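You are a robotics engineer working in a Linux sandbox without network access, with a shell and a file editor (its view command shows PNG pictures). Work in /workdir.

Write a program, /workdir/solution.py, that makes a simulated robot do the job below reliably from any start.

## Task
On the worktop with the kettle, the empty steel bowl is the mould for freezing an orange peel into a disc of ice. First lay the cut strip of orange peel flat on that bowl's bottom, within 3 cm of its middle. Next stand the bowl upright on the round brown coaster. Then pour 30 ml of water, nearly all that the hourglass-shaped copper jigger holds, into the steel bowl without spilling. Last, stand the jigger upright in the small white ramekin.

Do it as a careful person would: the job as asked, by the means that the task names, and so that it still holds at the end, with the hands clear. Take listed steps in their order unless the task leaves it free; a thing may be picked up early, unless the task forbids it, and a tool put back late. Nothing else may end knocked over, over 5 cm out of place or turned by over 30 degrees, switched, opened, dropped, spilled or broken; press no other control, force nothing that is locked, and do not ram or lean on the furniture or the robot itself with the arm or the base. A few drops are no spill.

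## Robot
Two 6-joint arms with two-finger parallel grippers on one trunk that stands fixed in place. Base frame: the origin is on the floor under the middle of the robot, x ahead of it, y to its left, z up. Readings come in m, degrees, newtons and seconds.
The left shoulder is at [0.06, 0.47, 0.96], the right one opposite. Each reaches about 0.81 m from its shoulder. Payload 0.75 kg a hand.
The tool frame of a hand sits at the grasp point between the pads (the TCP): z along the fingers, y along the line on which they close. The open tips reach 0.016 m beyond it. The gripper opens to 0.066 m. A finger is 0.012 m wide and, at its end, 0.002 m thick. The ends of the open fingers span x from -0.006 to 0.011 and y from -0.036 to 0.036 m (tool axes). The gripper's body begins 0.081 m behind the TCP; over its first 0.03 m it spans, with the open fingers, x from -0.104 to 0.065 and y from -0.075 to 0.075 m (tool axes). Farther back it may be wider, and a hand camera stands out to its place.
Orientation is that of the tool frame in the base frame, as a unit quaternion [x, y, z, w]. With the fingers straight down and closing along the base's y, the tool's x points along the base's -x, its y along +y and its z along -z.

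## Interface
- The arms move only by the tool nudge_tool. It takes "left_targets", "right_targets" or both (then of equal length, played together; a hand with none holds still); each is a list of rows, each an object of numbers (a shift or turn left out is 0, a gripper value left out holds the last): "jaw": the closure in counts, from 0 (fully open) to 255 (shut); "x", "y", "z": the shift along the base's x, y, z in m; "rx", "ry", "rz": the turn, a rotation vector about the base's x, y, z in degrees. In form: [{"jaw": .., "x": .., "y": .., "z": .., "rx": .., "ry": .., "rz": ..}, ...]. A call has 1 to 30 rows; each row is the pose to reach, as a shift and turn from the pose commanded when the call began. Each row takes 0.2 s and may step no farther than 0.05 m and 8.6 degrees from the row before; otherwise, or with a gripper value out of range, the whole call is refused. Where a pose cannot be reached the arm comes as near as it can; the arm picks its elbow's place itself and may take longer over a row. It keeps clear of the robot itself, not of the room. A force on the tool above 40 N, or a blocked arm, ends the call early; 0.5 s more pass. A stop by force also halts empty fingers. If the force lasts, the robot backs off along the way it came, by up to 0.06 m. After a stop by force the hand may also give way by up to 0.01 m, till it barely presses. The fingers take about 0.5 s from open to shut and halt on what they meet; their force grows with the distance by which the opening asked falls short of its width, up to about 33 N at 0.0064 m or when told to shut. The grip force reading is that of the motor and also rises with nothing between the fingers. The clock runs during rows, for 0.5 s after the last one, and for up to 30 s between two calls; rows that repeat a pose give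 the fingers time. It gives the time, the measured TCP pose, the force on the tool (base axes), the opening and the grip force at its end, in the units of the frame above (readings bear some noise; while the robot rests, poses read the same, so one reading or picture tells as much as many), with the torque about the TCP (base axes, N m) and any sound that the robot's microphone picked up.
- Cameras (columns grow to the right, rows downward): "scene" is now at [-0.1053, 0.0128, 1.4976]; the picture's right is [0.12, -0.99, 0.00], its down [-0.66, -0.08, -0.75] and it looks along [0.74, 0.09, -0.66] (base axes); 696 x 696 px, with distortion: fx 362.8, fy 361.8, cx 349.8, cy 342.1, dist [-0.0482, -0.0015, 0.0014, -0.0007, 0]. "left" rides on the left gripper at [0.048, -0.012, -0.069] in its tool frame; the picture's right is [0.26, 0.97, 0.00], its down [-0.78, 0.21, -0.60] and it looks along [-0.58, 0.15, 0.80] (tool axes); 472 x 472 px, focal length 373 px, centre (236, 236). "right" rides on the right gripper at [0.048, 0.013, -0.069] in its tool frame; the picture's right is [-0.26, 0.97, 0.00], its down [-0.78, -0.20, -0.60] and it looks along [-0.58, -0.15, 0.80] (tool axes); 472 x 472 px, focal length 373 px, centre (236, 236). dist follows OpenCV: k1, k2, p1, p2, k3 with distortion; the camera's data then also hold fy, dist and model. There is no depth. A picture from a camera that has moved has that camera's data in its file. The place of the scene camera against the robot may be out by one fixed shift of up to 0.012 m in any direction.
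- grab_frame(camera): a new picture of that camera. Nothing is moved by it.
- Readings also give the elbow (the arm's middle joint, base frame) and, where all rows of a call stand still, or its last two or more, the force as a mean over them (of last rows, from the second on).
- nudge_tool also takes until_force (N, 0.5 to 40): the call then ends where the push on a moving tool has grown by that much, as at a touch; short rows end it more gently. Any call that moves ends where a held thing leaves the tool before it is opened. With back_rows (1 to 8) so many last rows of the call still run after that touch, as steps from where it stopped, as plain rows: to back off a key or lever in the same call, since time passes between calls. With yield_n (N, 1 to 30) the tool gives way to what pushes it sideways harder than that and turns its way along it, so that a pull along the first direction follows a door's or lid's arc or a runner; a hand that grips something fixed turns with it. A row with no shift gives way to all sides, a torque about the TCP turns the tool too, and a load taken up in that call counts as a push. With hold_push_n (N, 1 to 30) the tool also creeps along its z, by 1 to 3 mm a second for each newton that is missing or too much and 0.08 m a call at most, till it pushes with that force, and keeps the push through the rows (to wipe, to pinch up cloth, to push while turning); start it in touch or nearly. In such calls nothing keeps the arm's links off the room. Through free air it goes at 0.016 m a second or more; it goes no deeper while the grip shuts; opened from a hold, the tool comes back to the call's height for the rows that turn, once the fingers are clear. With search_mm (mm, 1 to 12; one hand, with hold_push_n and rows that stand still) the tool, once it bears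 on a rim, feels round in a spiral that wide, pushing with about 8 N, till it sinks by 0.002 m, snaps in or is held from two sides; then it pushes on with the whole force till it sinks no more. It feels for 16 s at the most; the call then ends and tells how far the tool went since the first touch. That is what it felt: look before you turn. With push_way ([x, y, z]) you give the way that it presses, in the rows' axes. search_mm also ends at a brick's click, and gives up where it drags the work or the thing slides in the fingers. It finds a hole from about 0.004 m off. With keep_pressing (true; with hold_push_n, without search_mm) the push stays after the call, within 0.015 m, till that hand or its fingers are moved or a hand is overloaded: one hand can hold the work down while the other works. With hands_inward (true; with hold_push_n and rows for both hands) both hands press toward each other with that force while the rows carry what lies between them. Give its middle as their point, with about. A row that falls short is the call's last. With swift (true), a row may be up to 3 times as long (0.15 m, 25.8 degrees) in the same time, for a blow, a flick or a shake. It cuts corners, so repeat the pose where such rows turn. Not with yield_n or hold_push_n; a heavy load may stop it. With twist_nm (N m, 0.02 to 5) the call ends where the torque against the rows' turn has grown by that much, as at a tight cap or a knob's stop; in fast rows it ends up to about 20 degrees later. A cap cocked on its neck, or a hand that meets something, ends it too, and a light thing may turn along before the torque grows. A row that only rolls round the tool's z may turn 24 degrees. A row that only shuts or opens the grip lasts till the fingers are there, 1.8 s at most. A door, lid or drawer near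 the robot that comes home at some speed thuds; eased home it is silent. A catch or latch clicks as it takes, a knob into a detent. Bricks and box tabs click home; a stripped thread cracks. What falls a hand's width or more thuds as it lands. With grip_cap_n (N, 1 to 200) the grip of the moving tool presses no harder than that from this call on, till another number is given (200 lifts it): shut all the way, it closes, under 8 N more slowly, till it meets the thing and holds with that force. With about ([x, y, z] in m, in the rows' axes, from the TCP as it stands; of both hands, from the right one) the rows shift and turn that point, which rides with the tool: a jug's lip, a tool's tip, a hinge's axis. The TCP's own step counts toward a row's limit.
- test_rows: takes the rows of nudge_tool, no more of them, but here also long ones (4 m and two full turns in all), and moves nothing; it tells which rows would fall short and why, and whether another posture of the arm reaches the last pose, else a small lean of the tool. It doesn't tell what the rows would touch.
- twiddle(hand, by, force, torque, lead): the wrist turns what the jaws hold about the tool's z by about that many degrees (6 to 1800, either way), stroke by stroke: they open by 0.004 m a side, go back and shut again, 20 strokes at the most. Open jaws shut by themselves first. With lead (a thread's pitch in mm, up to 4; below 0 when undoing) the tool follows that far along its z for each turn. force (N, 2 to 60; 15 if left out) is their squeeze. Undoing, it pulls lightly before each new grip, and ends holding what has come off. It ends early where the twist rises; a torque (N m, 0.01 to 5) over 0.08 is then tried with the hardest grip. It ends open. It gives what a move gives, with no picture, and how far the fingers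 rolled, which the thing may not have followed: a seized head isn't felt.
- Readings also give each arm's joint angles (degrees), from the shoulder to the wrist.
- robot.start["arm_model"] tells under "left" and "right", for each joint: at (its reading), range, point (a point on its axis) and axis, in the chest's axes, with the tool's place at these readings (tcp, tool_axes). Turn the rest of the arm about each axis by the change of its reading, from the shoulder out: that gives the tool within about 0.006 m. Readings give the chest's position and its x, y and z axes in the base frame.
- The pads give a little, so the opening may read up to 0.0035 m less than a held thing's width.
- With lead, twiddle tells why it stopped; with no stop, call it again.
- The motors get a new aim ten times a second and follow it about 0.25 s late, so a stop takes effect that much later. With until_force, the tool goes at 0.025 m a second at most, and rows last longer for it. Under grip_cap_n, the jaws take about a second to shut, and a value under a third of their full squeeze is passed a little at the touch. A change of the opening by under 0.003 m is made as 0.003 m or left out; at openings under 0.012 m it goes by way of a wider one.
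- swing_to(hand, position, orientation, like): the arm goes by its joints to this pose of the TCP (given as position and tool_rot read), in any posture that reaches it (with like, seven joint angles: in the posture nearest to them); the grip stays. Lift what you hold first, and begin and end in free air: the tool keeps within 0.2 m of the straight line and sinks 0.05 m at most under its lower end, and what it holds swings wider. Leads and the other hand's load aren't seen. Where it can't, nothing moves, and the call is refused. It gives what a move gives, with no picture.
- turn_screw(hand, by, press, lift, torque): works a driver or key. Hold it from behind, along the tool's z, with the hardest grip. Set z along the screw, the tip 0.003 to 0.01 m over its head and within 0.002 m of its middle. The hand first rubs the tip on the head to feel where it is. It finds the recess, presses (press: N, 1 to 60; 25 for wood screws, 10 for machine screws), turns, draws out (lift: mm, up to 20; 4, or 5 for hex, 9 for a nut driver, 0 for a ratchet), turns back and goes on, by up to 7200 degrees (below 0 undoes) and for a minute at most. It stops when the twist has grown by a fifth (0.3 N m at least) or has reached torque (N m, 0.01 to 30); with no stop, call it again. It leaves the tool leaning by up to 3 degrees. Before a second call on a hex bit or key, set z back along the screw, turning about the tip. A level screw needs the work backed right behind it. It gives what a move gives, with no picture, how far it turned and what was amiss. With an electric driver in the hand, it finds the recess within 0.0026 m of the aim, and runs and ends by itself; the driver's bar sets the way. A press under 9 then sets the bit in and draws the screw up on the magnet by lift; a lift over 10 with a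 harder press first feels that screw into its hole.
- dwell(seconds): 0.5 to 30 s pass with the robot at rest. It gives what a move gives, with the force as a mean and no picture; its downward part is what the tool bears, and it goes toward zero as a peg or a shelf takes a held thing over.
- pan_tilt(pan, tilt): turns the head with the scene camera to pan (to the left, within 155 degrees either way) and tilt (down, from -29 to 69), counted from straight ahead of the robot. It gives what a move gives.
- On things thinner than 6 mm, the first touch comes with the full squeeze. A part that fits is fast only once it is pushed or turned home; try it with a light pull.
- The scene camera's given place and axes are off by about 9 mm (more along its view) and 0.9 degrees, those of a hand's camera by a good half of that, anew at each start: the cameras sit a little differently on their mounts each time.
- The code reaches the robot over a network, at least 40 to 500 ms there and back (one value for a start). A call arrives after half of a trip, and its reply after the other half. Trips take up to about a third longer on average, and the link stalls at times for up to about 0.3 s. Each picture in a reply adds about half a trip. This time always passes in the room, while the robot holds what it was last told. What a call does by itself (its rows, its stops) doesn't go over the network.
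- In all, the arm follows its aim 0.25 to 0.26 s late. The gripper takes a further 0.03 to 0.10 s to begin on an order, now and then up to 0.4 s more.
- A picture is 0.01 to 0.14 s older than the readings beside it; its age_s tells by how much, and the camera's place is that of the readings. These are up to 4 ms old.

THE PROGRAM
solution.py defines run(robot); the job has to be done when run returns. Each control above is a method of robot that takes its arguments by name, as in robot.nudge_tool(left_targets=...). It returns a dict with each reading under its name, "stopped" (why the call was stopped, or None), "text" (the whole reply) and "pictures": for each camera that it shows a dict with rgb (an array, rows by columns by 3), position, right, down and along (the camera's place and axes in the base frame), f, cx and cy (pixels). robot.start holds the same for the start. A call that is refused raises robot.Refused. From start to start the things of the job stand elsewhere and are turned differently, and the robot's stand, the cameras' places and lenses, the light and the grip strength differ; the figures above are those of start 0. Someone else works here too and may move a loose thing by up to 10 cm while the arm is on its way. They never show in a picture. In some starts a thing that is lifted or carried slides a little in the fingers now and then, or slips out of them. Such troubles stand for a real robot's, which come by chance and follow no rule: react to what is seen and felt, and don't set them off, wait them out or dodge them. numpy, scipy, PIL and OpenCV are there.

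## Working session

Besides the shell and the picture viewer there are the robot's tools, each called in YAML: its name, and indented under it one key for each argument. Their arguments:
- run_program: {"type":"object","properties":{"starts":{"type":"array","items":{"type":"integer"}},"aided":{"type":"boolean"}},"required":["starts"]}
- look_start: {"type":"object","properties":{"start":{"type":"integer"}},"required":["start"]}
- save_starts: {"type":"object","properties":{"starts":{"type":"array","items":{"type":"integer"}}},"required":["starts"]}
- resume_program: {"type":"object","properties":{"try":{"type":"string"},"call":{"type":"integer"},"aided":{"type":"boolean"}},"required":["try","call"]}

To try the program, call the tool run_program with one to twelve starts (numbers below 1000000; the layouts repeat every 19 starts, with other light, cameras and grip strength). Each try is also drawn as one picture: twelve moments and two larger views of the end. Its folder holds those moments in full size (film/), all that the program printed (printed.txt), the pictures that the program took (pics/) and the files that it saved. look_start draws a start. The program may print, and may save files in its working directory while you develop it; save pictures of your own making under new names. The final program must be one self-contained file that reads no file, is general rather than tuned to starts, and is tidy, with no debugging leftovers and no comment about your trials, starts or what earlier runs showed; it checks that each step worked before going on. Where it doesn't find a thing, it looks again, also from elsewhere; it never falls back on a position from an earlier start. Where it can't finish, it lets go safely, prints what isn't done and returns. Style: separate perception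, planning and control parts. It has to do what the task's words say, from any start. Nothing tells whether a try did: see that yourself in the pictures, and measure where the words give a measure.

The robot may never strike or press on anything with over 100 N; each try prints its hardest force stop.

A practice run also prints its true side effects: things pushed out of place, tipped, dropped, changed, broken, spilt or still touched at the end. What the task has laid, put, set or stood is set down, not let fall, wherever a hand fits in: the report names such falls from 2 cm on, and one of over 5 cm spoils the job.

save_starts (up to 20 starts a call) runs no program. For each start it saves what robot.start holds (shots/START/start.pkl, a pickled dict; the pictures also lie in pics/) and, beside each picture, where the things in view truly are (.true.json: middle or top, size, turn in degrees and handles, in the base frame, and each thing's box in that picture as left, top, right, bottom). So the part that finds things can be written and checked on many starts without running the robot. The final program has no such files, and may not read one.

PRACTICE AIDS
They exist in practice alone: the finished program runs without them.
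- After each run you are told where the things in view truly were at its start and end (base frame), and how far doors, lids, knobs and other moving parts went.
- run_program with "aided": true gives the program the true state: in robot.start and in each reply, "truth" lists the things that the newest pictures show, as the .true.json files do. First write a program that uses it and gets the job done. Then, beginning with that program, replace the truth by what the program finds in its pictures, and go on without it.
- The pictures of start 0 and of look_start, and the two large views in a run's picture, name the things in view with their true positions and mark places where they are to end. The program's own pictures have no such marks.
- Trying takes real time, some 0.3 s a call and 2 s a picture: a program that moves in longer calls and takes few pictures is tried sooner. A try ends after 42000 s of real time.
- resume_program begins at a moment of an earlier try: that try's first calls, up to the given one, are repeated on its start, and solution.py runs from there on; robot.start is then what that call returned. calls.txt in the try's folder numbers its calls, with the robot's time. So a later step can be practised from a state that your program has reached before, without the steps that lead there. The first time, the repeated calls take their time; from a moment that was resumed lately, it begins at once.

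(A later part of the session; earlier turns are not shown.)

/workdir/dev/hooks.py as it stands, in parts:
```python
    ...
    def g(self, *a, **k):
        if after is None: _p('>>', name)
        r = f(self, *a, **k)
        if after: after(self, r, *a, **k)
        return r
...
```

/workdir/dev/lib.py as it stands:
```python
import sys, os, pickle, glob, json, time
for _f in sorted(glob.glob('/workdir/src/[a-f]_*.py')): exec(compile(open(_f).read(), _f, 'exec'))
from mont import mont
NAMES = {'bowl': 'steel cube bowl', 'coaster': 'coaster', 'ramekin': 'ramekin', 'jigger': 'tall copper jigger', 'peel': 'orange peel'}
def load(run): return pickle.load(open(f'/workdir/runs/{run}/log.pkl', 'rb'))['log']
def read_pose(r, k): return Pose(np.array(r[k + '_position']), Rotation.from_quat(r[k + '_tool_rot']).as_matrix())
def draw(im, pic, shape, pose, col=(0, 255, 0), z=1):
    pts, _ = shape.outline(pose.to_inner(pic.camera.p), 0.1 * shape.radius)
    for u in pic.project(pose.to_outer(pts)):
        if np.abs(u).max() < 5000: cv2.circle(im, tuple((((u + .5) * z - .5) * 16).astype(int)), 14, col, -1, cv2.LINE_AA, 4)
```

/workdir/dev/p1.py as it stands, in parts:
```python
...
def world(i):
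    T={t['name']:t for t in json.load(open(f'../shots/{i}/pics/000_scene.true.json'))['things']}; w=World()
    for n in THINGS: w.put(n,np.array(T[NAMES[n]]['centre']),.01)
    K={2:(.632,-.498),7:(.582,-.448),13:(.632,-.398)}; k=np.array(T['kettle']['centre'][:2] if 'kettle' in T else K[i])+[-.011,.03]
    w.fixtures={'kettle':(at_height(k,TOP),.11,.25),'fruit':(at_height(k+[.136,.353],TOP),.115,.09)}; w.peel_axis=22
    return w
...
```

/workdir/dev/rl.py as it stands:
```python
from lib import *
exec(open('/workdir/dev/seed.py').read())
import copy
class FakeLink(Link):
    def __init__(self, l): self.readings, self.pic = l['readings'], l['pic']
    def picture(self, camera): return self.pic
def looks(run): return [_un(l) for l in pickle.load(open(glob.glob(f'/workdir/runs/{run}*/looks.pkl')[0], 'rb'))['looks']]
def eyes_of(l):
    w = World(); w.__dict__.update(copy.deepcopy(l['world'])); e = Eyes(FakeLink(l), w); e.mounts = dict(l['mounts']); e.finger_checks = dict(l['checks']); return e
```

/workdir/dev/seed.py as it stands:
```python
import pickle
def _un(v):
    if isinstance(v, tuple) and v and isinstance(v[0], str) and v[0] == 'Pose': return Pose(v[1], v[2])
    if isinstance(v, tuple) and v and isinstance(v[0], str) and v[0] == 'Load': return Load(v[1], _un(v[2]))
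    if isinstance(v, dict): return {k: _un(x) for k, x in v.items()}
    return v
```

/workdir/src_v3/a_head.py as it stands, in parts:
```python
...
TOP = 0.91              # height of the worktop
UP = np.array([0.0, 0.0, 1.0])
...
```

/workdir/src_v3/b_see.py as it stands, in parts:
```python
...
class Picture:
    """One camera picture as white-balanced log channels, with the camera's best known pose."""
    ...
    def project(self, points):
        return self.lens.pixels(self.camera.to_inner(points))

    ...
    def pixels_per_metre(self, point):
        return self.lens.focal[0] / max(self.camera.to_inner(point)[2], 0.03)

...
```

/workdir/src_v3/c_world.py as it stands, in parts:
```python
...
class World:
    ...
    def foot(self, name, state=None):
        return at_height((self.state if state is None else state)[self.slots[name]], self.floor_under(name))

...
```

View /workdir/runs/050_start653/film.png

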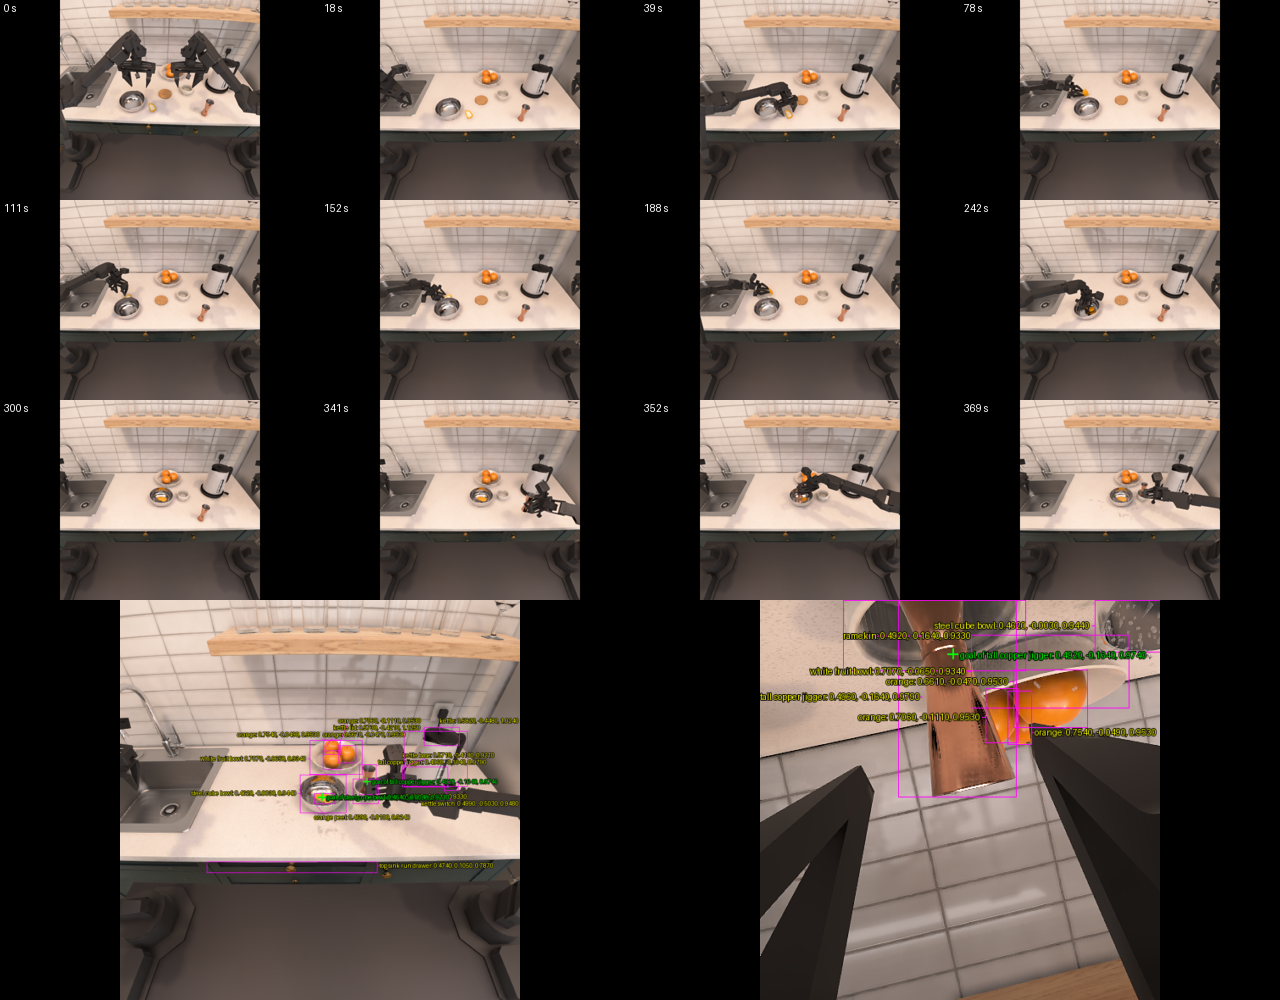

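```bash
cd /workdir && for s in 653 658; do echo == $s; tail -22 runs/050_start$s/dev.txt | cut -c1-260; ls runs/050_start$s/pics | tail -24 | grep png; ls runs/050_start$s/film; done; cat dev/mont.py; cat dev/v14.py
```

```text
== 653
[269 336s]    jaws (0, 7) 0.0241 9.1
[270 337s]    jaws (0,) 0.0238 31.9
[272 339s]    glide right [ 0.297 -0.26   0.989] err (-0 0 -1) 0.2
[273 339s] look right () b | d(0 -0 -0)(-0.4 -0.3 0.3) je(-0.3 -0.5 0.5 0.7 -0.4 -3.3) | held tilt 1.2 | b:0.47/0.96/0.27 c:-
[278 348s]    travel right [0.425 0.002 1.064] err (1 1 -3) q [ 56.  17.  82. -24.  30.  30.]
[279 348s] look scene ('bowl',) b r | held tilt 0.1 | b:0.51/0.93/0.50 r:0.25/0.82/0.26
[280 348s] look right ('bowl',)  | d(-0 0 0)(0.2 0.2 -0.1) je(-0.3 -0.6 0.4 0.9 -0.4 -3.0) | held tilt 0.8 | bW:-
[282 352s] tilt_through 0.018 took 3.6 tilt 26.3
[283 352s] look right ('bowl',)  | d(-0 0 -0)(0.0 0.1 -0.0) je(-0.3 -0.6 0.4 0.9 -0.4 -2.9) | held tilt 27.1 | bW:- c:0.15/0.42/0.15
[284 352s] look scene ('bowl',) b r | held tilt 27.1 | b:0.52/0.96/0.42 r:0.39/0.80/0.60
[285 357s] tilt_through 0.014 took 5.6 tilt 78.4
[285 357s] LIPS (-15 3 167) (-15 -1 153) (-15 -1 133) (-15 -1 115) (-15 -1 103) (-15 -1 95) (-15 -1 87) (-15 -1 80) heading -4 peel (4 -7 3) 72.0
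[286 362s] >> stand_jigger
[286 362s]    dash right [ 0.493 -0.164  1.04 ] err (3 4 12)
[287 362s] look scene ('ramekin',) p b r | held tilt 1.6 | b:0.57/0.92/1.00 r:0.30/0.65/0.63
[288 364s]    sweep right [ 0.493 -0.164  0.975] err (3 -2 5) [1.4, 2.6, 8.6]
[288 364s] >> let_go
[288 364s]    put jigger [ 0.495 -0.166  0.923] was None
[289 368s]    sweep right [ 0.415 -0.181  1.048] err (1 1 -4) [10.8, 11.5, -1.5]
[290 368s] look right ('jigger',) j r | d(-1 2 -1)(0.1 0.2 0.4) je(-0.1 -0.5 0.5 0.9 -0.7 -3.0) | j:0.44/0.86/0.76 r:0.11/0.37/0.34
[291 368s] look scene () p b j r | j:0.39/0.87/0.56 b:0.54/0.90/1.00 r:0.36/0.83/0.38
[291 368s] PRINT Done.
284_scene.png
285_right.png
289_right.png
293_right.png
299_right.png
306_scene.png
307_right.png
310_right.png
311_scene.png
314_scene.png
317_right.png
318_scene.png
00_0s.png
01_18s.png
02_39s.png
03_78s.png
04_111s.png
05_152s.png
06_188s.png
07_242s.png
08_300s.png
09_341s.png
10_352s.png
11_369s.png
== 658
[174 222s]    jaws (0,) 0.0226 25.5
[176 224s]    glide right [ 0.371 -0.176  0.986] err (1 0 -1) 0.3
[177 224s] look right ()  | d(0 -0 -0)(-0.0 0.0 0.0) je(-0.2 0.1 -0.1 -2.4 1.5 -4.5) | held tilt 1.2 | 
[181 232s]    travel right [0.425 0.091 1.061] err (1 0 1) q [ 61.  31.  64. -26.  30.  31.]
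[182 232s] look scene ('bowl',) b | held tilt 0.1 | b:0.49/0.95/0.43
[183 232s] look right ('bowl',)  | d(0 -1 -1)(-0.2 0.1 -0.1) je(-0.1 0.1 -0.1 -2.4 1.5 -4.5) | held tilt 3.6 | bW:-
[185 236s] tilt_through 0.018 took 4.4 tilt 26.7
[186 236s] look right ('bowl',)  | d(-0 0 0)(0.1 0.0 -0.0) je(-0.1 0.1 -0.1 -2.4 1.4 -4.5) | held tilt 26.8 | bW:0.22/0.80/0.12 c:-
[187 236s] look scene ('bowl',) b | held tilt 26.8 | b:0.23/0.98/0.21
[188 243s] tilt_through 0.014 took 6.2 tilt 78.6
[188 243s] LIPS (-15 4 167) (-15 4 151) (-15 4 132) (-15 4 115) (-15 4 103) (-15 4 95) (-15 4 87) (-15 4 82) heading -14 peel (2 2 3) 140.0
[189 247s] >> stand_jigger
[189 247s]    dash right [ 0.581 -0.115  1.04 ] err (-1 -2 -7)
[190 247s] look scene ('ramekin',) p b r | held tilt 0.9 | b:0.61/0.94/1.00 r:0.20/0.62/0.35
[191 250s]    sweep right [ 0.581 -0.115  0.975] err (4 0 8) [2.2, 3.9, 4.7]
[192 251s]    sweep right [ 0.581 -0.115  0.975] err (1 2 5) [8.6, 7.1, 5.4]
[192 251s] >> let_go
[192 251s]    put jigger [ 0.576 -0.115  0.924] was None
[193 254s]    sweep right [ 0.493 -0.13   1.035] err (1 -1 -10) [11.6, 11.2, -2.2]
[194 254s] look right ('jigger',) j r | d(0 -0 -1)(-0.2 0.1 -0.0) je(-0.1 0.2 -0.1 -2.5 1.4 -4.5) | j:0.43/0.93/0.65 r:0.20/0.69/0.29
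[195 254s] look scene () p b j r | j:0.32/0.90/0.34 b:0.60/0.93/1.00 r:0.19/0.71/0.30
[195 254s] PRINT Done.
188_scene.png
189_right.png
193_right.png
196_right.png
203_right.png
208_scene.png
209_right.png
212_right.png
213_scene.png
216_scene.png
220_right.png
221_scene.png
00_0s.png
01_9s.png
02_34s.png
03_53s.png
04_76s.png
05_95s.png
06_118s.png
07_136s.png
08_168s.png
09_184s.png
10_232s.png
11_255s.png
import sys,glob
from PIL import Image, ImageDraw
def mont(files,out,cols=5,sz=300,crop=None):
    rows=(len(files)+cols-1)//cols
    im=Image.new('RGB',(cols*sz,rows*sz))
    for i,f in enumerate(files):
        a=Image.open(f).convert('RGB') if isinstance(f,str) else Image.fromarray(f)
        if crop: a=a.crop(crop)
        a=a.resize((sz,sz),Image.LANCZOS)
        if isinstance(f,str): ImageDraw.Draw(a).text((3,3),f.split('/')[-1][:-4],fill=(0,255,0))
        im.paste(a,((i%cols)*sz,(i//cols)*sz))
    im.save(out)
if __name__=='__main__':
    mont(sys.argv[3:],'/workdir/pics/v.png',int(sys.argv[1]),int(sys.argv[2]))
import sys,glob,re,cv2,numpy as np
from rl import *
tiles=[]
for f in sum([sorted(glob.glob('/workdir/runs/%s'%r)) for r in sys.argv[1:]],[]):
    L=looks(f.split('/')[-1]); post=[l for l in L if l['wanted']==('ramekin',) and l['camera']=='scene']
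    if not post: continue
    l=post[0]; e=eyes_of(l); P=Picture(l['pic']); b=e.world.foot('coaster'); c=P.project(b+UP*0.015); z=300/(0.36*P.pixels_per_metre(b))
    src=cv2.imread(sorted(glob.glob(f+'/film/*'))[-1]); src=cv2.resize(src[:,120:520],(696,696)); k=1
    im=cv2.warpAffine(src,np.array([[z/k,0,150-z*c[0]],[0,z/k,120-z*c[1]]]),(300,260),flags=cv2.INTER_LANCZOS4)
    im=np.clip(im*(200/np.percentile(im,85)),0,255).astype(np.uint8); cv2.putText(im,f[-3:],(3,16),0,0.55,(255,0,0),2); tiles.append(im)
while len(tiles)%5: tiles.append(tiles[0]*0)
cv2.imwrite('/workdir/pics/v.png',np.vstack([np.hstack(tiles[i:i+5]) for i in range(0,len(tiles),5)]))
```

```bash
cd /workdir/dev && cat > v20.py <<'E'
import sys,glob,cv2,numpy as np
from rl import *
rows=[]
for f in sum([sorted(glob.glob('/workdir/runs/%s'%r)) for r in sys.argv[1:]],[]):
    L=looks(f.split('/')[-1]); sc=[l for l in L if l['camera']=='scene']
    k=[i for i,l in enumerate(sc) if l['wanted']==('ramekin',)][0]
    tiles=[]
    for l in [sc[k-1],sc[k],sc[-1]]:
        e=eyes_of(l); P=Picture(l['pic']); b=e.world.foot('coaster'); c=P.project(b+UP*0.015); z=500/(0.5*P.pixels_per_metre(b))
        src=l['pic']['rgb'][:,:,::-1].copy()
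        im=cv2.warpAffine(src,np.array([[z,0,250-z*c[0]],[0,z,200-z*c[1]]]),(500,440),flags=cv2.INTER_LANCZOS4)
        im=np.clip(im*(200/np.percentile(im,85)),0,255).astype(np.uint8); cv2.putText(im,f[-3:],(3,16),0,0.55,(255,0,0),2); tiles.append(im)
    rows.append(np.hstack(tiles))
cv2.imwrite('/workdir/pics/v.png',np.vstack(rows))
E
cat rl.py; python3 v20.py 050_start653 050_start658
```

```text
from lib import *
exec(open('/workdir/dev/seed.py').read())
import copy
class FakeLink(Link):
    def __init__(self, l): self.readings, self.pic = l['readings'], l['pic']
    def picture(self, camera): return self.pic
def looks(run): return [_un(l) for l in pickle.load(open(glob.glob(f'/workdir/runs/{run}*/looks.pkl')[0], 'rb'))['looks']]
def eyes_of(l):
    w = World(); w.__dict__.update(copy.deepcopy(l['world'])); e = Eyes(FakeLink(l), w); e.mounts = dict(l['mounts']); e.finger_checks = dict(l['checks']); return e
```

View /workdir/pics/v.png

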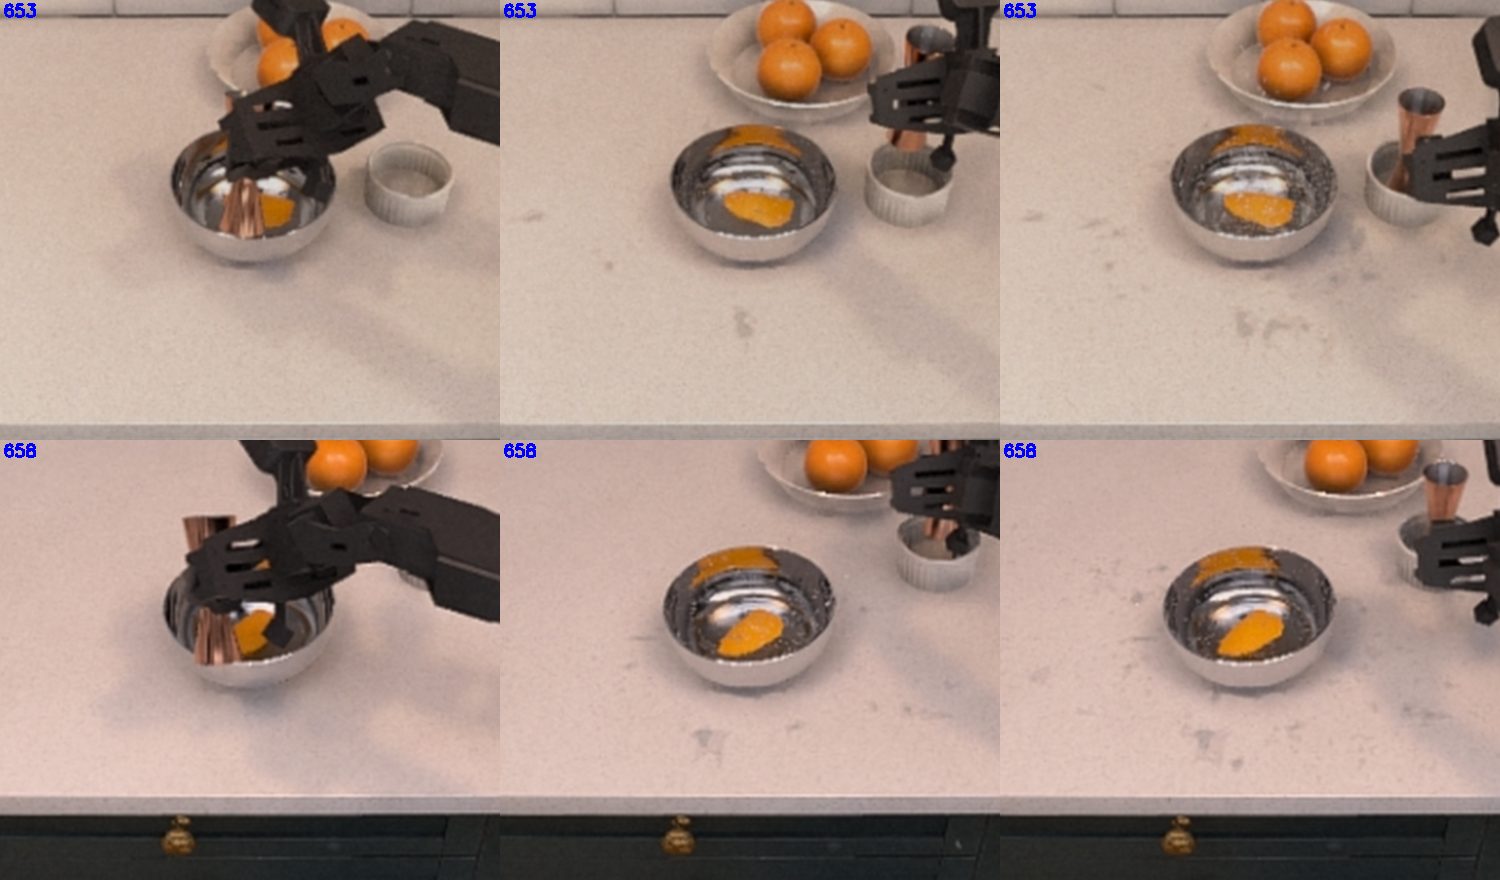

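```bash
cd /workdir && for d in runs/047* runs/048* runs/050*; do echo -n "${d#runs/} "; grep -h LIPS $d/dev.txt | sed -E 's/.*(\([^)]*\)) heading/\1 heading/' | tr '\n' ' '; grep -h "tilt_through 0.014" $d/dev.txt | sed -E 's/.*took/took/' | tr '\n' ' '; grep -h "^water" $d/printed.txt | cut -c1-10 | tr '\n' ' '; echo; done; cd dev; python3 v14.py '050*' '048*'
```

```text
047_start608 (10 -11 103) heading 126 peel (-3 -0 3) 258.0 took 6.4 tilt 77.9 water 37.4 
047_start609 (-15 -4 81) heading 15 peel (2 -5 3) 202.0 took 6.4 tilt 77.0 water 37.6 
047_start610 (9 -12 80) heading 118 peel (-6 4 3) -82.0 took 6.7 tilt 77.9 water 36.9 
047_start611 (-14 6 102) heading -32 peel (-4 -1 3) 212.0 took 5.7 tilt 78.2 water 37.2 
047_start612 
047_start613 (-15 -3 82) heading 13 peel (2 3 3) 180.0 took 6.3 tilt 76.3 water 38.3 
047_start614 (-14 5 104) heading -27 peel (-4 -2 3) 242.0 took 5.6 tilt 77.5 water 37.6 
047_start615 (-15 1 83) heading -12 peel (-3 2 3) 230.0 took 5.5 tilt 77.1 water 37.6 
047_start616 (-14 5 81) heading -20 peel (0 5 3) 186.0 took 6.6 tilt 78.8 water 36.5 
047_start617 (-14 6 78) heading -24 peel (-1 0 3) -76.0 took 6.0 tilt 79.2 water 36.5 
047_start622 (9 -12 81) heading 120 peel (-2 0 3) 192.0 took 5.6 tilt 76.7 water 38.0 
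047_start624 (4 -14 81) heading 107 peel (-0 -4 3) 230.0 took 6.3 tilt 77.3 water 38.0 
048_start618 (-15 4 104) heading -22 peel (-2 5 3) 208.0 took 5.8 tilt 78.9 water 36.8 
048_start619 (-13 7 105) heading -35 peel (-0 2 3) 224.0 took 6.5 tilt 77.6 water 37.6 
048_start620 (-15 4 83) heading -14 peel (-0 2 3) 222.0 took 5.6 tilt 77.6 water 37.6 
048_start621 (-15 0 79) heading -9 peel (-2 2 3) 6.0 took 5.8 tilt 78.3 water 37.1 
048_start623 (-13 7 82) heading -28 peel (10 7 3) 8.0 took 6.2 tilt 79.0 water 36.7 
048_start625 (-13 7 83) heading -28 peel (-1 2 3) 162.0 took 6.8 tilt 77.5 water 37.9 
048_start626 (-14 6 83) heading -23 peel (0 -0 3) 206.0 took 6.0 tilt 78.9 water 36.3 
048_start627 
048_start629 (3 -15 82) heading 103 peel (-18 -4 3) 264.0 took 6.4 tilt 76.4 water 38.4 
048_start630 (-15 4 104) heading -24 peel (-2 2 3) 206.0 took 5.5 tilt 78.6 water 36.9 
048_start631 (-15 1 83) heading -12 peel (8 -1 3) 154.0 took 6.4 tilt 78.0 water 37.1 
048_start634 (-15 -1 83) heading -4 peel (-1 -2 3) 62.0 took 6.2 tilt 76.7 water 37.9 
050_start646 (-14 4 103) heading -25 peel (3 8 3) -70.0 took 5.5 tilt 77.2 water 37.7 
050_start648 (3 -15 82) heading 102 peel (-9 -2 3) -80.0 took 5.4 tilt 75.6 water 38.8 
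050_start652 (-14 7 103) heading -34 peel (3 -7 3) 56.0 took 6.2 tilt 77.1 water 37.5 
050_start653 (-15 -1 80) heading -4 peel (4 -7 3) 72.0 took 5.6 tilt 78.4 water 37.2 
050_start655 (-15 4 103) heading -24 peel (1 3 3) 30.0 took 5.8 tilt 78.5 water 36.9 
050_start656 (-15 4 102) heading -22 peel (0 6 3) 200.0 took 5.9 tilt 78.8 water 36.9 
050_start657 (-14 5 104) heading -27 peel (0 1 3) 230.0 took 5.6 tilt 78.7 water 36.9 
050_start658 (-15 4 82) heading -14 peel (2 2 3) 140.0 took 6.2 tilt 78.6 water 36.7 
050_start659 (-15 0 79) heading -9 peel (-3 8 3) 202.0 took 6.4 tilt 79.1 water 35.9 
050_start660 (7 -13 79) heading 112 peel (-4 0 3) 226.0 took 7.1 tilt 78.9 water 36.7 
050_start661 (-14 5 82) heading -20 peel (-1 1 3) 48.0 took 6.0 tilt 78.2 water 36.9 
050_start662 (-12 -10 81) heading 32 peel (-9 -2 3) 232.0 took 5.4 tilt 77.8 water 37.4 
```

View /workdir/pics/v.png

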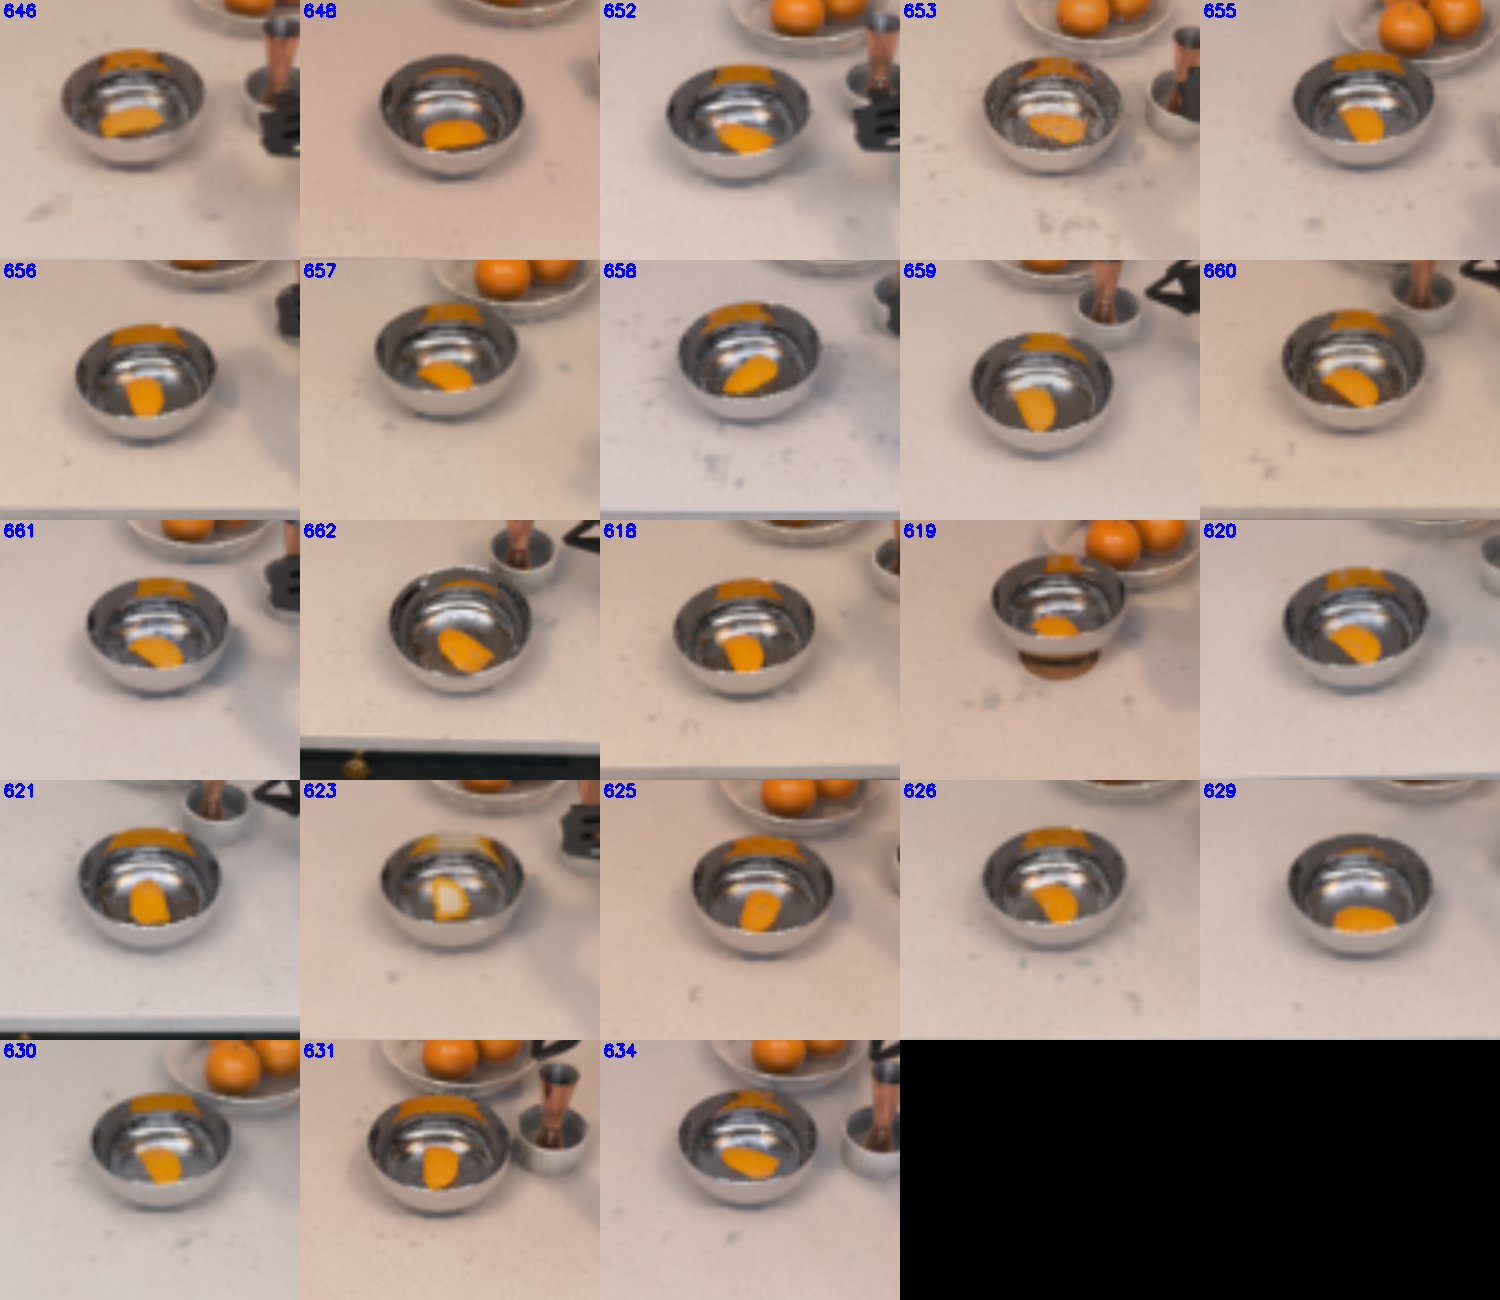

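```bash
cd /workdir/dev && ls -t | head -70 | tr '\n' ' '; for f in x8.py x9.py x10.py x11.py x13.py x14.py x15.py x16.py; do echo "=== $f"; head -c 1300 $f 2>/dev/null; done; ls ../runs | sed 's/_start.*//' | uniq -c | tail -22
```

```text
v20.py t47.py e11.py e10.py t49.py t48.py x17.py e9.py e8.py e7.py t46.py W.pkl t45.py e6.py S.pkl t44.py t43.py t42.py v15.py v14.py t41.py t40.py t39.py F.pkl t38.py t37.py t36.py t35.py t34.py t33.py t32.py m16.py x16.py t31.py t30.py x12.py t21.py v13.py t22.py m12.py hooks.py x15.py t20.py t12.py x14.py v12.py t17.py x13.py t16.py v11.py t15.py mkx.py t14.py v10.py v9.py v8.py v7.py v6.py v5.py t11.py t10.py m11.py par.py plans.py px.sh x11.py s389.py s383.py t13.py v4.py === x8.py
def _truth(job, name, camera='scene'):
    job.link.picture(camera); return _S['truth'][_N[name]]
def run(robot):
    global PEEL_BEND
    job = _S['job'] = Job(robot); arm = job.arms['left']
    job.attempt(job.survey); job.get_bearings(arm, 'peel', 'bowl', 'coaster'); home = job.world.foot('peel')
    h = int(robot.start['pictures']['scene']['f'] * 10); stops = []
    nudge = Arm._nudge
    def quiet(self, rows, **o):
        try: nudge(self, rows, **o)
        except Halted: stops.append(phase)
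    Arm._nudge = quiet
    for k in range(7):
        width = (0.026, 0.030, 0.033, 0.035)[(h + k) % 4]; height = (0.010, 0.005, 0.001)[(h + k) % 3]; del stops[:]
        try:
            phase = 'pick'; arm.set_jaws(PEEL_OPENING)
            over, grasp = job.close_in(arm, "peel", lambda: arm.planner.peel_pick(arm.joints), "take the peel")
            arm.glide(over.towards(grasp, 0.3), 0.004)
            grasp = grasp.shifted(job.shift_of("peel", arm.side)); t0 = _S['truth'][_N['peel']]
            arm.glide(grasp.shifted(UP * 0.012), 0.0025)
            if arm.lower(grasp, 0.01): job.note_touch(arm, grasp.p[2])
            low = arm.pose
            phase = 'shut'; arm.set_jaws(width, LIGHT_GRIP); a = (arm.width, job.link.readings['left_gripper_force'])
            phase = 'lift'; ar=== x9.py

A, B = ('A', 0.015, 0, 0.014), ('B', 0.045, 150, 0.009)
VAR = {362.8: A, 331.1: B, 344.6: B, 349.0: A, 334.2: A, 365.1: B, 357.0: A, 384.9: B, 391.9: A, 351.1: B, 381.8: A, 372.1: B}
_run0 = run
_pw, _sj = Job.pour_water, Job.stand_jigger
_shots = []
def _snap(job, cam):
    r = job.link.call('grab_frame', camera=cam); T = {t['name']: t for t in r.get('truth', [])}
    p = r['pictures'][cam]; P = Picture(p); P.camera = tool_pose(cam, job.eyes.true_joints(cam)) @ job.eyes.mounts[cam]
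    b = job.world.foot('bowl'); px = P.project(np.array([b]))[0]; d = P.camera.to_inner(b)[2]
    _shots.append((job.link.readings['time'] - _S['t0'], p['rgb'], px, d)); _p('snap', T.get('orange peel'), T.get('steel cube bowl'))
    pickle.dump(_shots, open('shots.pkl', 'wb'))
_tt = Job.tilt_through
def _tt2(job, arm, stations, pace, stride):
    t = job.link.readings['time']; r = _tt(job, arm, stations, pace, stride)
    _p('tilt_through', pace, 'took %.1f' % (job.link.readings['time'] - t), 'tilt %.1f' % arm.load_tilt)
    if pace == POUR_PACE:
        _S['t0'] = job.link.readings['time']; b = job.world.foot('bowl')
        lips = [s.to_outer(Shape.circle(JIGGER.height, JIGGER.radius, 36)) for s in stations]
        _p('LIPS', ' '.join(_mm(l[l[:, 2].argmin()] - b) for l in lips), 'heading %.0f' % h=== x10.py

CAL = {344.6, 384.9}
_run0 = run
_pw, _sj = Job.pour_water, Job.stand_jigger
_shots = []
_wrap(Arm, 'sweep', lambda s, r, poses, *a, **k: _p('   sweep', s.side, poses[-1].p.round(3), 'err', _mm(s.pose.p - poses[-1].p), s.link.readings[s.side + '_ft_force']))
_wrap(Arm, 'dash', lambda s, r, goal, *a, **k: _p('   dash', s.side, goal.p.round(3), 'err', _mm(s.pose.p - goal.p)))
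_tt = Job.tilt_through
def _tt2(job, arm, stations, pace, stride):
    t = job.link.readings['time']; r = _tt(job, arm, stations, pace, stride)
    _p('tilt_through', pace, 'took %.1f' % (job.link.readings['time'] - t), 'tilt %.1f' % arm.load_tilt)
    if pace == POUR_PACE:
        _S['t0'] = job.link.readings['time']; b = job.world.foot('bowl')
        lips = [s.to_outer(Shape.circle(JIGGER.height, JIGGER.radius, 36)) for s in stations]
        _p('LIPS', ' '.join(_mm(l[l[:, 2].argmin()] - b) for l in lips), 'heading %.0f' % heading(stations[-1].R[:, 2]), 'peel', _mm(job.world.foot('peel') - b), job.world.peel_axis)
    return r
Job.tilt_through = _tt2
def _sj2(job):
    _sj(job); _print('ending took %.1f' % (job.link.readings['time'] - _S['t0']))
Job.stand_jigger = _sj2
def run(robot):
    f = robot.start['pictures']['scene']['f']
    if any(abs(f - c) < 0.06 for c in CAL):
        _print('calibration: pour=== x11.py
def run(robot):
    global THROW
    job = _S['job'] = seeded(robot)
    arm = job.jigger_arm = next(a for a in job.arms.values() if a.load); other = next(a for a in job.arms.values() if not a.load)
    THROW = P.get('throw', THROW); tilt = P.get('tilt', 76); b = job.world.foot('bowl'); hold = facing(arm.load.pose)
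    if 'aim' in P: job.world.state[job.world.slots['peel']] += P['aim']
    poses = P['plan'](job, arm, tilt) if 'plan' in P else arm.planner.pour(arm.load, arm.joints, tilt).poses
    sign = 1 if other.side == 'left' else -1
    R = pointing(-72 * sign, P.get('watch', 66)); mount = job.eyes.mounts[other.side]
    other.set_jaws(OPEN); other.travel(Pose(b + [0.0, 0, 0.02] - R @ mount.to_outer(unit([0, -0.25, 1]) * 0.3), R))
    arm.travel(poses[0].shifted(UP * 0.055)); arm.glide(poses[0], 0.006, CALM)
    course = [pose @ hold for pose in poses]; dry = P.get('dry', 5)
    lips = [s.to_outer(Shape.circle(JIGGER.height, JIGGER.radius, 36)) for s in course[dry:]]
    print('lips', ' '.join(_mm(l[l[:, 2].argmin()] - b) for l in lips), 'heading %.0f' % heading(course[-1].R[:, 2]))
    arm.settle(job.tilt_through(arm, course[:dry], CALM, 6), 0.004)
    shots = []
    def snap():
        r = job.link.call('grab_frame', camera=other.side); p = r['pictures'][other.side]; T = {t=== x13.py

def my_course(hold, tilt, way, s, t=0.0, extra=0.0, n=13):
    body = np.vstack(GRIPPER_PARTS + [finger_points(JIGGER_WAIST)] + [hold.to_outer(
        Shape.circle(h, JIGGER.radius_at(h), 12)) for h in np.linspace(0, JIGGER.height, 25)])
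    lip, tools, heights = s * level(way) + t * level(way + 90), [], []
    angles = np.linspace(0, tilt, n)
    for angle in angles:
        R = turn(angle * level(way + 90))
        tools.append(Pose(lip - R @ (JIGGER.radius * level(way) + JIGGER.height * UP), R) @ hold.inverse())
        points = tools[-1].to_outer(body)
        heights.append((np.interp(np.hypot(points[:, 0], points[:, 1]), *BOWL_BERTH) - points[:, 2]).max())
    heights[0] = SHAPES["bowl"].height + MARGIN + SAG + JIGGER.height
    for k in range(1, len(angles)):
        heights[k] = max(heights[k:] + [heights[k - 1] - 0.003 * angles[1]])
    return [tool.shifted(UP * (height + extra)) for tool, height in zip(tools, heights)], np.array(heights) + extra

OFFSET = np.zeros(3)
def _peel_lay(self, load, now):
    bottom = self.world.foot("bowl") + UP * FLOORS["bowl"] + OFFSET; options = []
    for yaw in range(0, 360, 15):
        lay = Pose(bottom, about_z(yaw)) @ load.pose.inverse()
        options.append((30 * (1 - abs(lay.R[:, 1] @ level(ACROSS))), [lay.shifted(UP * 0.078), === x14.py

def my_course(hold, tilt, way, s, t=0.0, extra=0.0, n=13):
    body = np.vstack(GRIPPER_PARTS + [finger_points(JIGGER_WAIST)] + [hold.to_outer(
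        Shape.circle(h, JIGGER.radius_at(h), 12)) for h in np.linspace(0, JIGGER.height, 25)])
    lip, tools, heights = s * level(way) + t * level(way + 90), [], []
    angles = np.linspace(0, tilt, n)
    for angle in angles:
        R = turn(angle * level(way + 90))
        tools.append(Pose(lip - R @ (JIGGER.radius * level(way) + JIGGER.height * UP), R) @ hold.inverse())
        points = tools[-1].to_outer(body)
        heights.append((np.interp(np.hypot(points[:, 0], points[:, 1]), *BOWL_BERTH) - points[:, 2]).max())
    heights[0] = SHAPES["bowl"].height + MARGIN + SAG + JIGGER.height
    for k in range(1, len(angles)):
        heights[k] = max(heights[k:] + [heights[k - 1] - 0.003 * angles[1]])
    return [tool.shifted(UP * (height + extra)) for tool, height in zip(tools, heights)], np.array(heights) + extra


_fp = find_peel
def find_peel(picture, near, reach):
    r = _fp(picture, near, reach)
    if r or reach > 0.2: return r
    picture.materials['rind'] = np.maximum(picture.materials['peel'], picture.materials['fruit'])
    for area, patch in find_patches(picture, 'rind', near[2]):
        length = 2 * np.linalg.norm(patch.ou=== x15.py

def _peel(job):
    job.link.call('grab_frame', camera='scene'); t = _S['truth'].get('orange peel')
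    if t: _p('PEEL', t['centre'], t['corners'], t['top_z'], 'tip', job.arms['left'].pose.to_outer(UP * TIP).round(3), 'old' if t['at'] != _S['calls'] else '')
_wrap(Arm, 'sweep', lambda s, r, poses, *a, **k: (_p('   sweep', s.side, poses[-1].p.round(3), 'err', _mm(s.pose.p - poses[-1].p), s.link.readings[s.side + '_ft_force']), _peel(_S['job']), s.link.picture('left')))
_wrap(Job, 'roll_peel')
def _job(job):
    job.attempt(job.survey); out = []
    arm = job.arms['left']
    job.get_bearings(arm, 'peel', 'bowl', 'coaster'); job.look_at_peel(arm)
    global ATTEMPTS
    ATTEMPTS = 3
    for k in range(4):
        before = job.world.skin_up
        def once():
            if not arm.load: job.pick_peel(arm, arm.planner.peel_pick_aslant)
            job.roll_peel(arm); job.look_at_peel(arm)
        r = job.attempt(once); _peel(job)
        out.append('%d>%d%s' % (before, job.world.skin_up, '!' if r else ''))
    print('rolls', out)
Job.run = _job
=== x16.py

_run_job = Job.run
def _run_job2(job):
    _run_job(job)
    if not job.poured or not job.jigger_stands_right(): return
    arm = job.jigger_arm; mount = job.eyes.mounts[arm.side]; _p('AFTER')
    arm.set_jaws(OPEN)
    for want in (122, 112):
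        point = job.world.foot('jigger') + UP * 0.1; options = []
        for pitch, swing, far in itertools.product((122, 112, 102), range(-160, 161, 20), (0.17, 0.15)):
            R = pointing(arm.planner.bearing(point) + swing, pitch)
            pose = Pose(point - R @ mount.to_outer(unit([0, -0.05, 1]) * far), R)
            options.append((abs(pitch - want) + 10 * (0.17 - far), [pose]))
        plan = arm.planner._best(options, arm.joints, OPEN)
        if not plan: continue
        try: arm.travel(plan.poses[0])
        except Trouble as t: _p('no view', t); continue
        job.eyes.look(arm.side, 'jigger')
Job.run = _run_job2
      1 027
      1 028
     12 029
      2 031
     12 032
      8 033
     12 034
     12 035
     12 036
      1 037
     12 038
     12 040
     12 041
      1 042
      1 043
     12 044
     12 045
     12 046
     12 047
     12 048
     12 049
     12 050
```

```bash
cd /workdir/dev && cat > t50.py <<'E'
import sys,glob,cv2,re,numpy as np
from rl import *
tiles=[];out=[]
for f in sum([sorted(glob.glob('/workdir/runs/%s'%r)) for r in sys.argv[1:]],[]):
    L=looks(f.split('/')[-1]); sc=[l for l in L if l['camera']=='scene']
    ks=[i for i,l in enumerate(sc) if l['wanted']==('ramekin',)]
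    if not ks: continue
    k=ks[0]; e=eyes_of(sc[k]); b=e.world.foot('coaster'); bo=e.world.foot('bowl')-b
    pre=[l for l in sc[:k] if l['wanted']==('jigger',)][0 if False else -1]
    pre=[l for l in sc[:k] if l['wanted']==('bowl','coaster')][-1]
    def top(l):
        P=Picture(l['pic']); g=np.mgrid[0.2:-0.2:300j,0.2:-0.2:300j]; pts=np.stack([g[0]+b[0],g[1]+b[1],np.full(g[0].shape,TOP)],-1).reshape(-1,3)
        px=P.project(pts).reshape(300,300,2).astype(np.float32)
        return cv2.remap(l['pic']['rgb'].astype(np.float32).mean(2),px[...,0],px[...,1],cv2.INTER_CUBIC)
    a,c=top(pre),top(sc[k])
    r=cv2.GaussianBlur(c,(0,0),1.2)/np.maximum(cv2.GaussianBlur(a,(0,0),1.2),1)
    r=r/cv2.medianBlur(np.clip(r*128,0,255).astype(np.uint8),31)*128
    im=np.clip(200+(r-1)*1500,0,255).astype(np.uint8); im=cv2.resize(cv2.cvtColor(im,8),(250,250))
    t=[x for x in open(f+'/dev.txt') if 'LIPS' in x][0]
    h=float(re.search(r'heading (\S+)',t)[1]); ax=float(t.split()[-1]); z=re.search(r'(\d+)\) heading',t)[1]
    cv2.putText(im,'%s h%.0f z%s a%.0f b%.0f'%(f[-3:],h,z,(ax-h+180)%360-180,1000*np.hypot(*bo[:2])),(3,16),0,0.5,(255,0,0),2); tiles.append(im)
while len(tiles)%7: tiles.append(tiles[0]*0)
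cv2.imwrite('/workdir/pics/v.png',np.vstack([np.hstack(tiles[i:i+7]) for i in range(0,len(tiles),7)]))
E
python3 t50.py '047*' '048*' '050*' 2>&1 | tail -3
```

```text
(no output)
```

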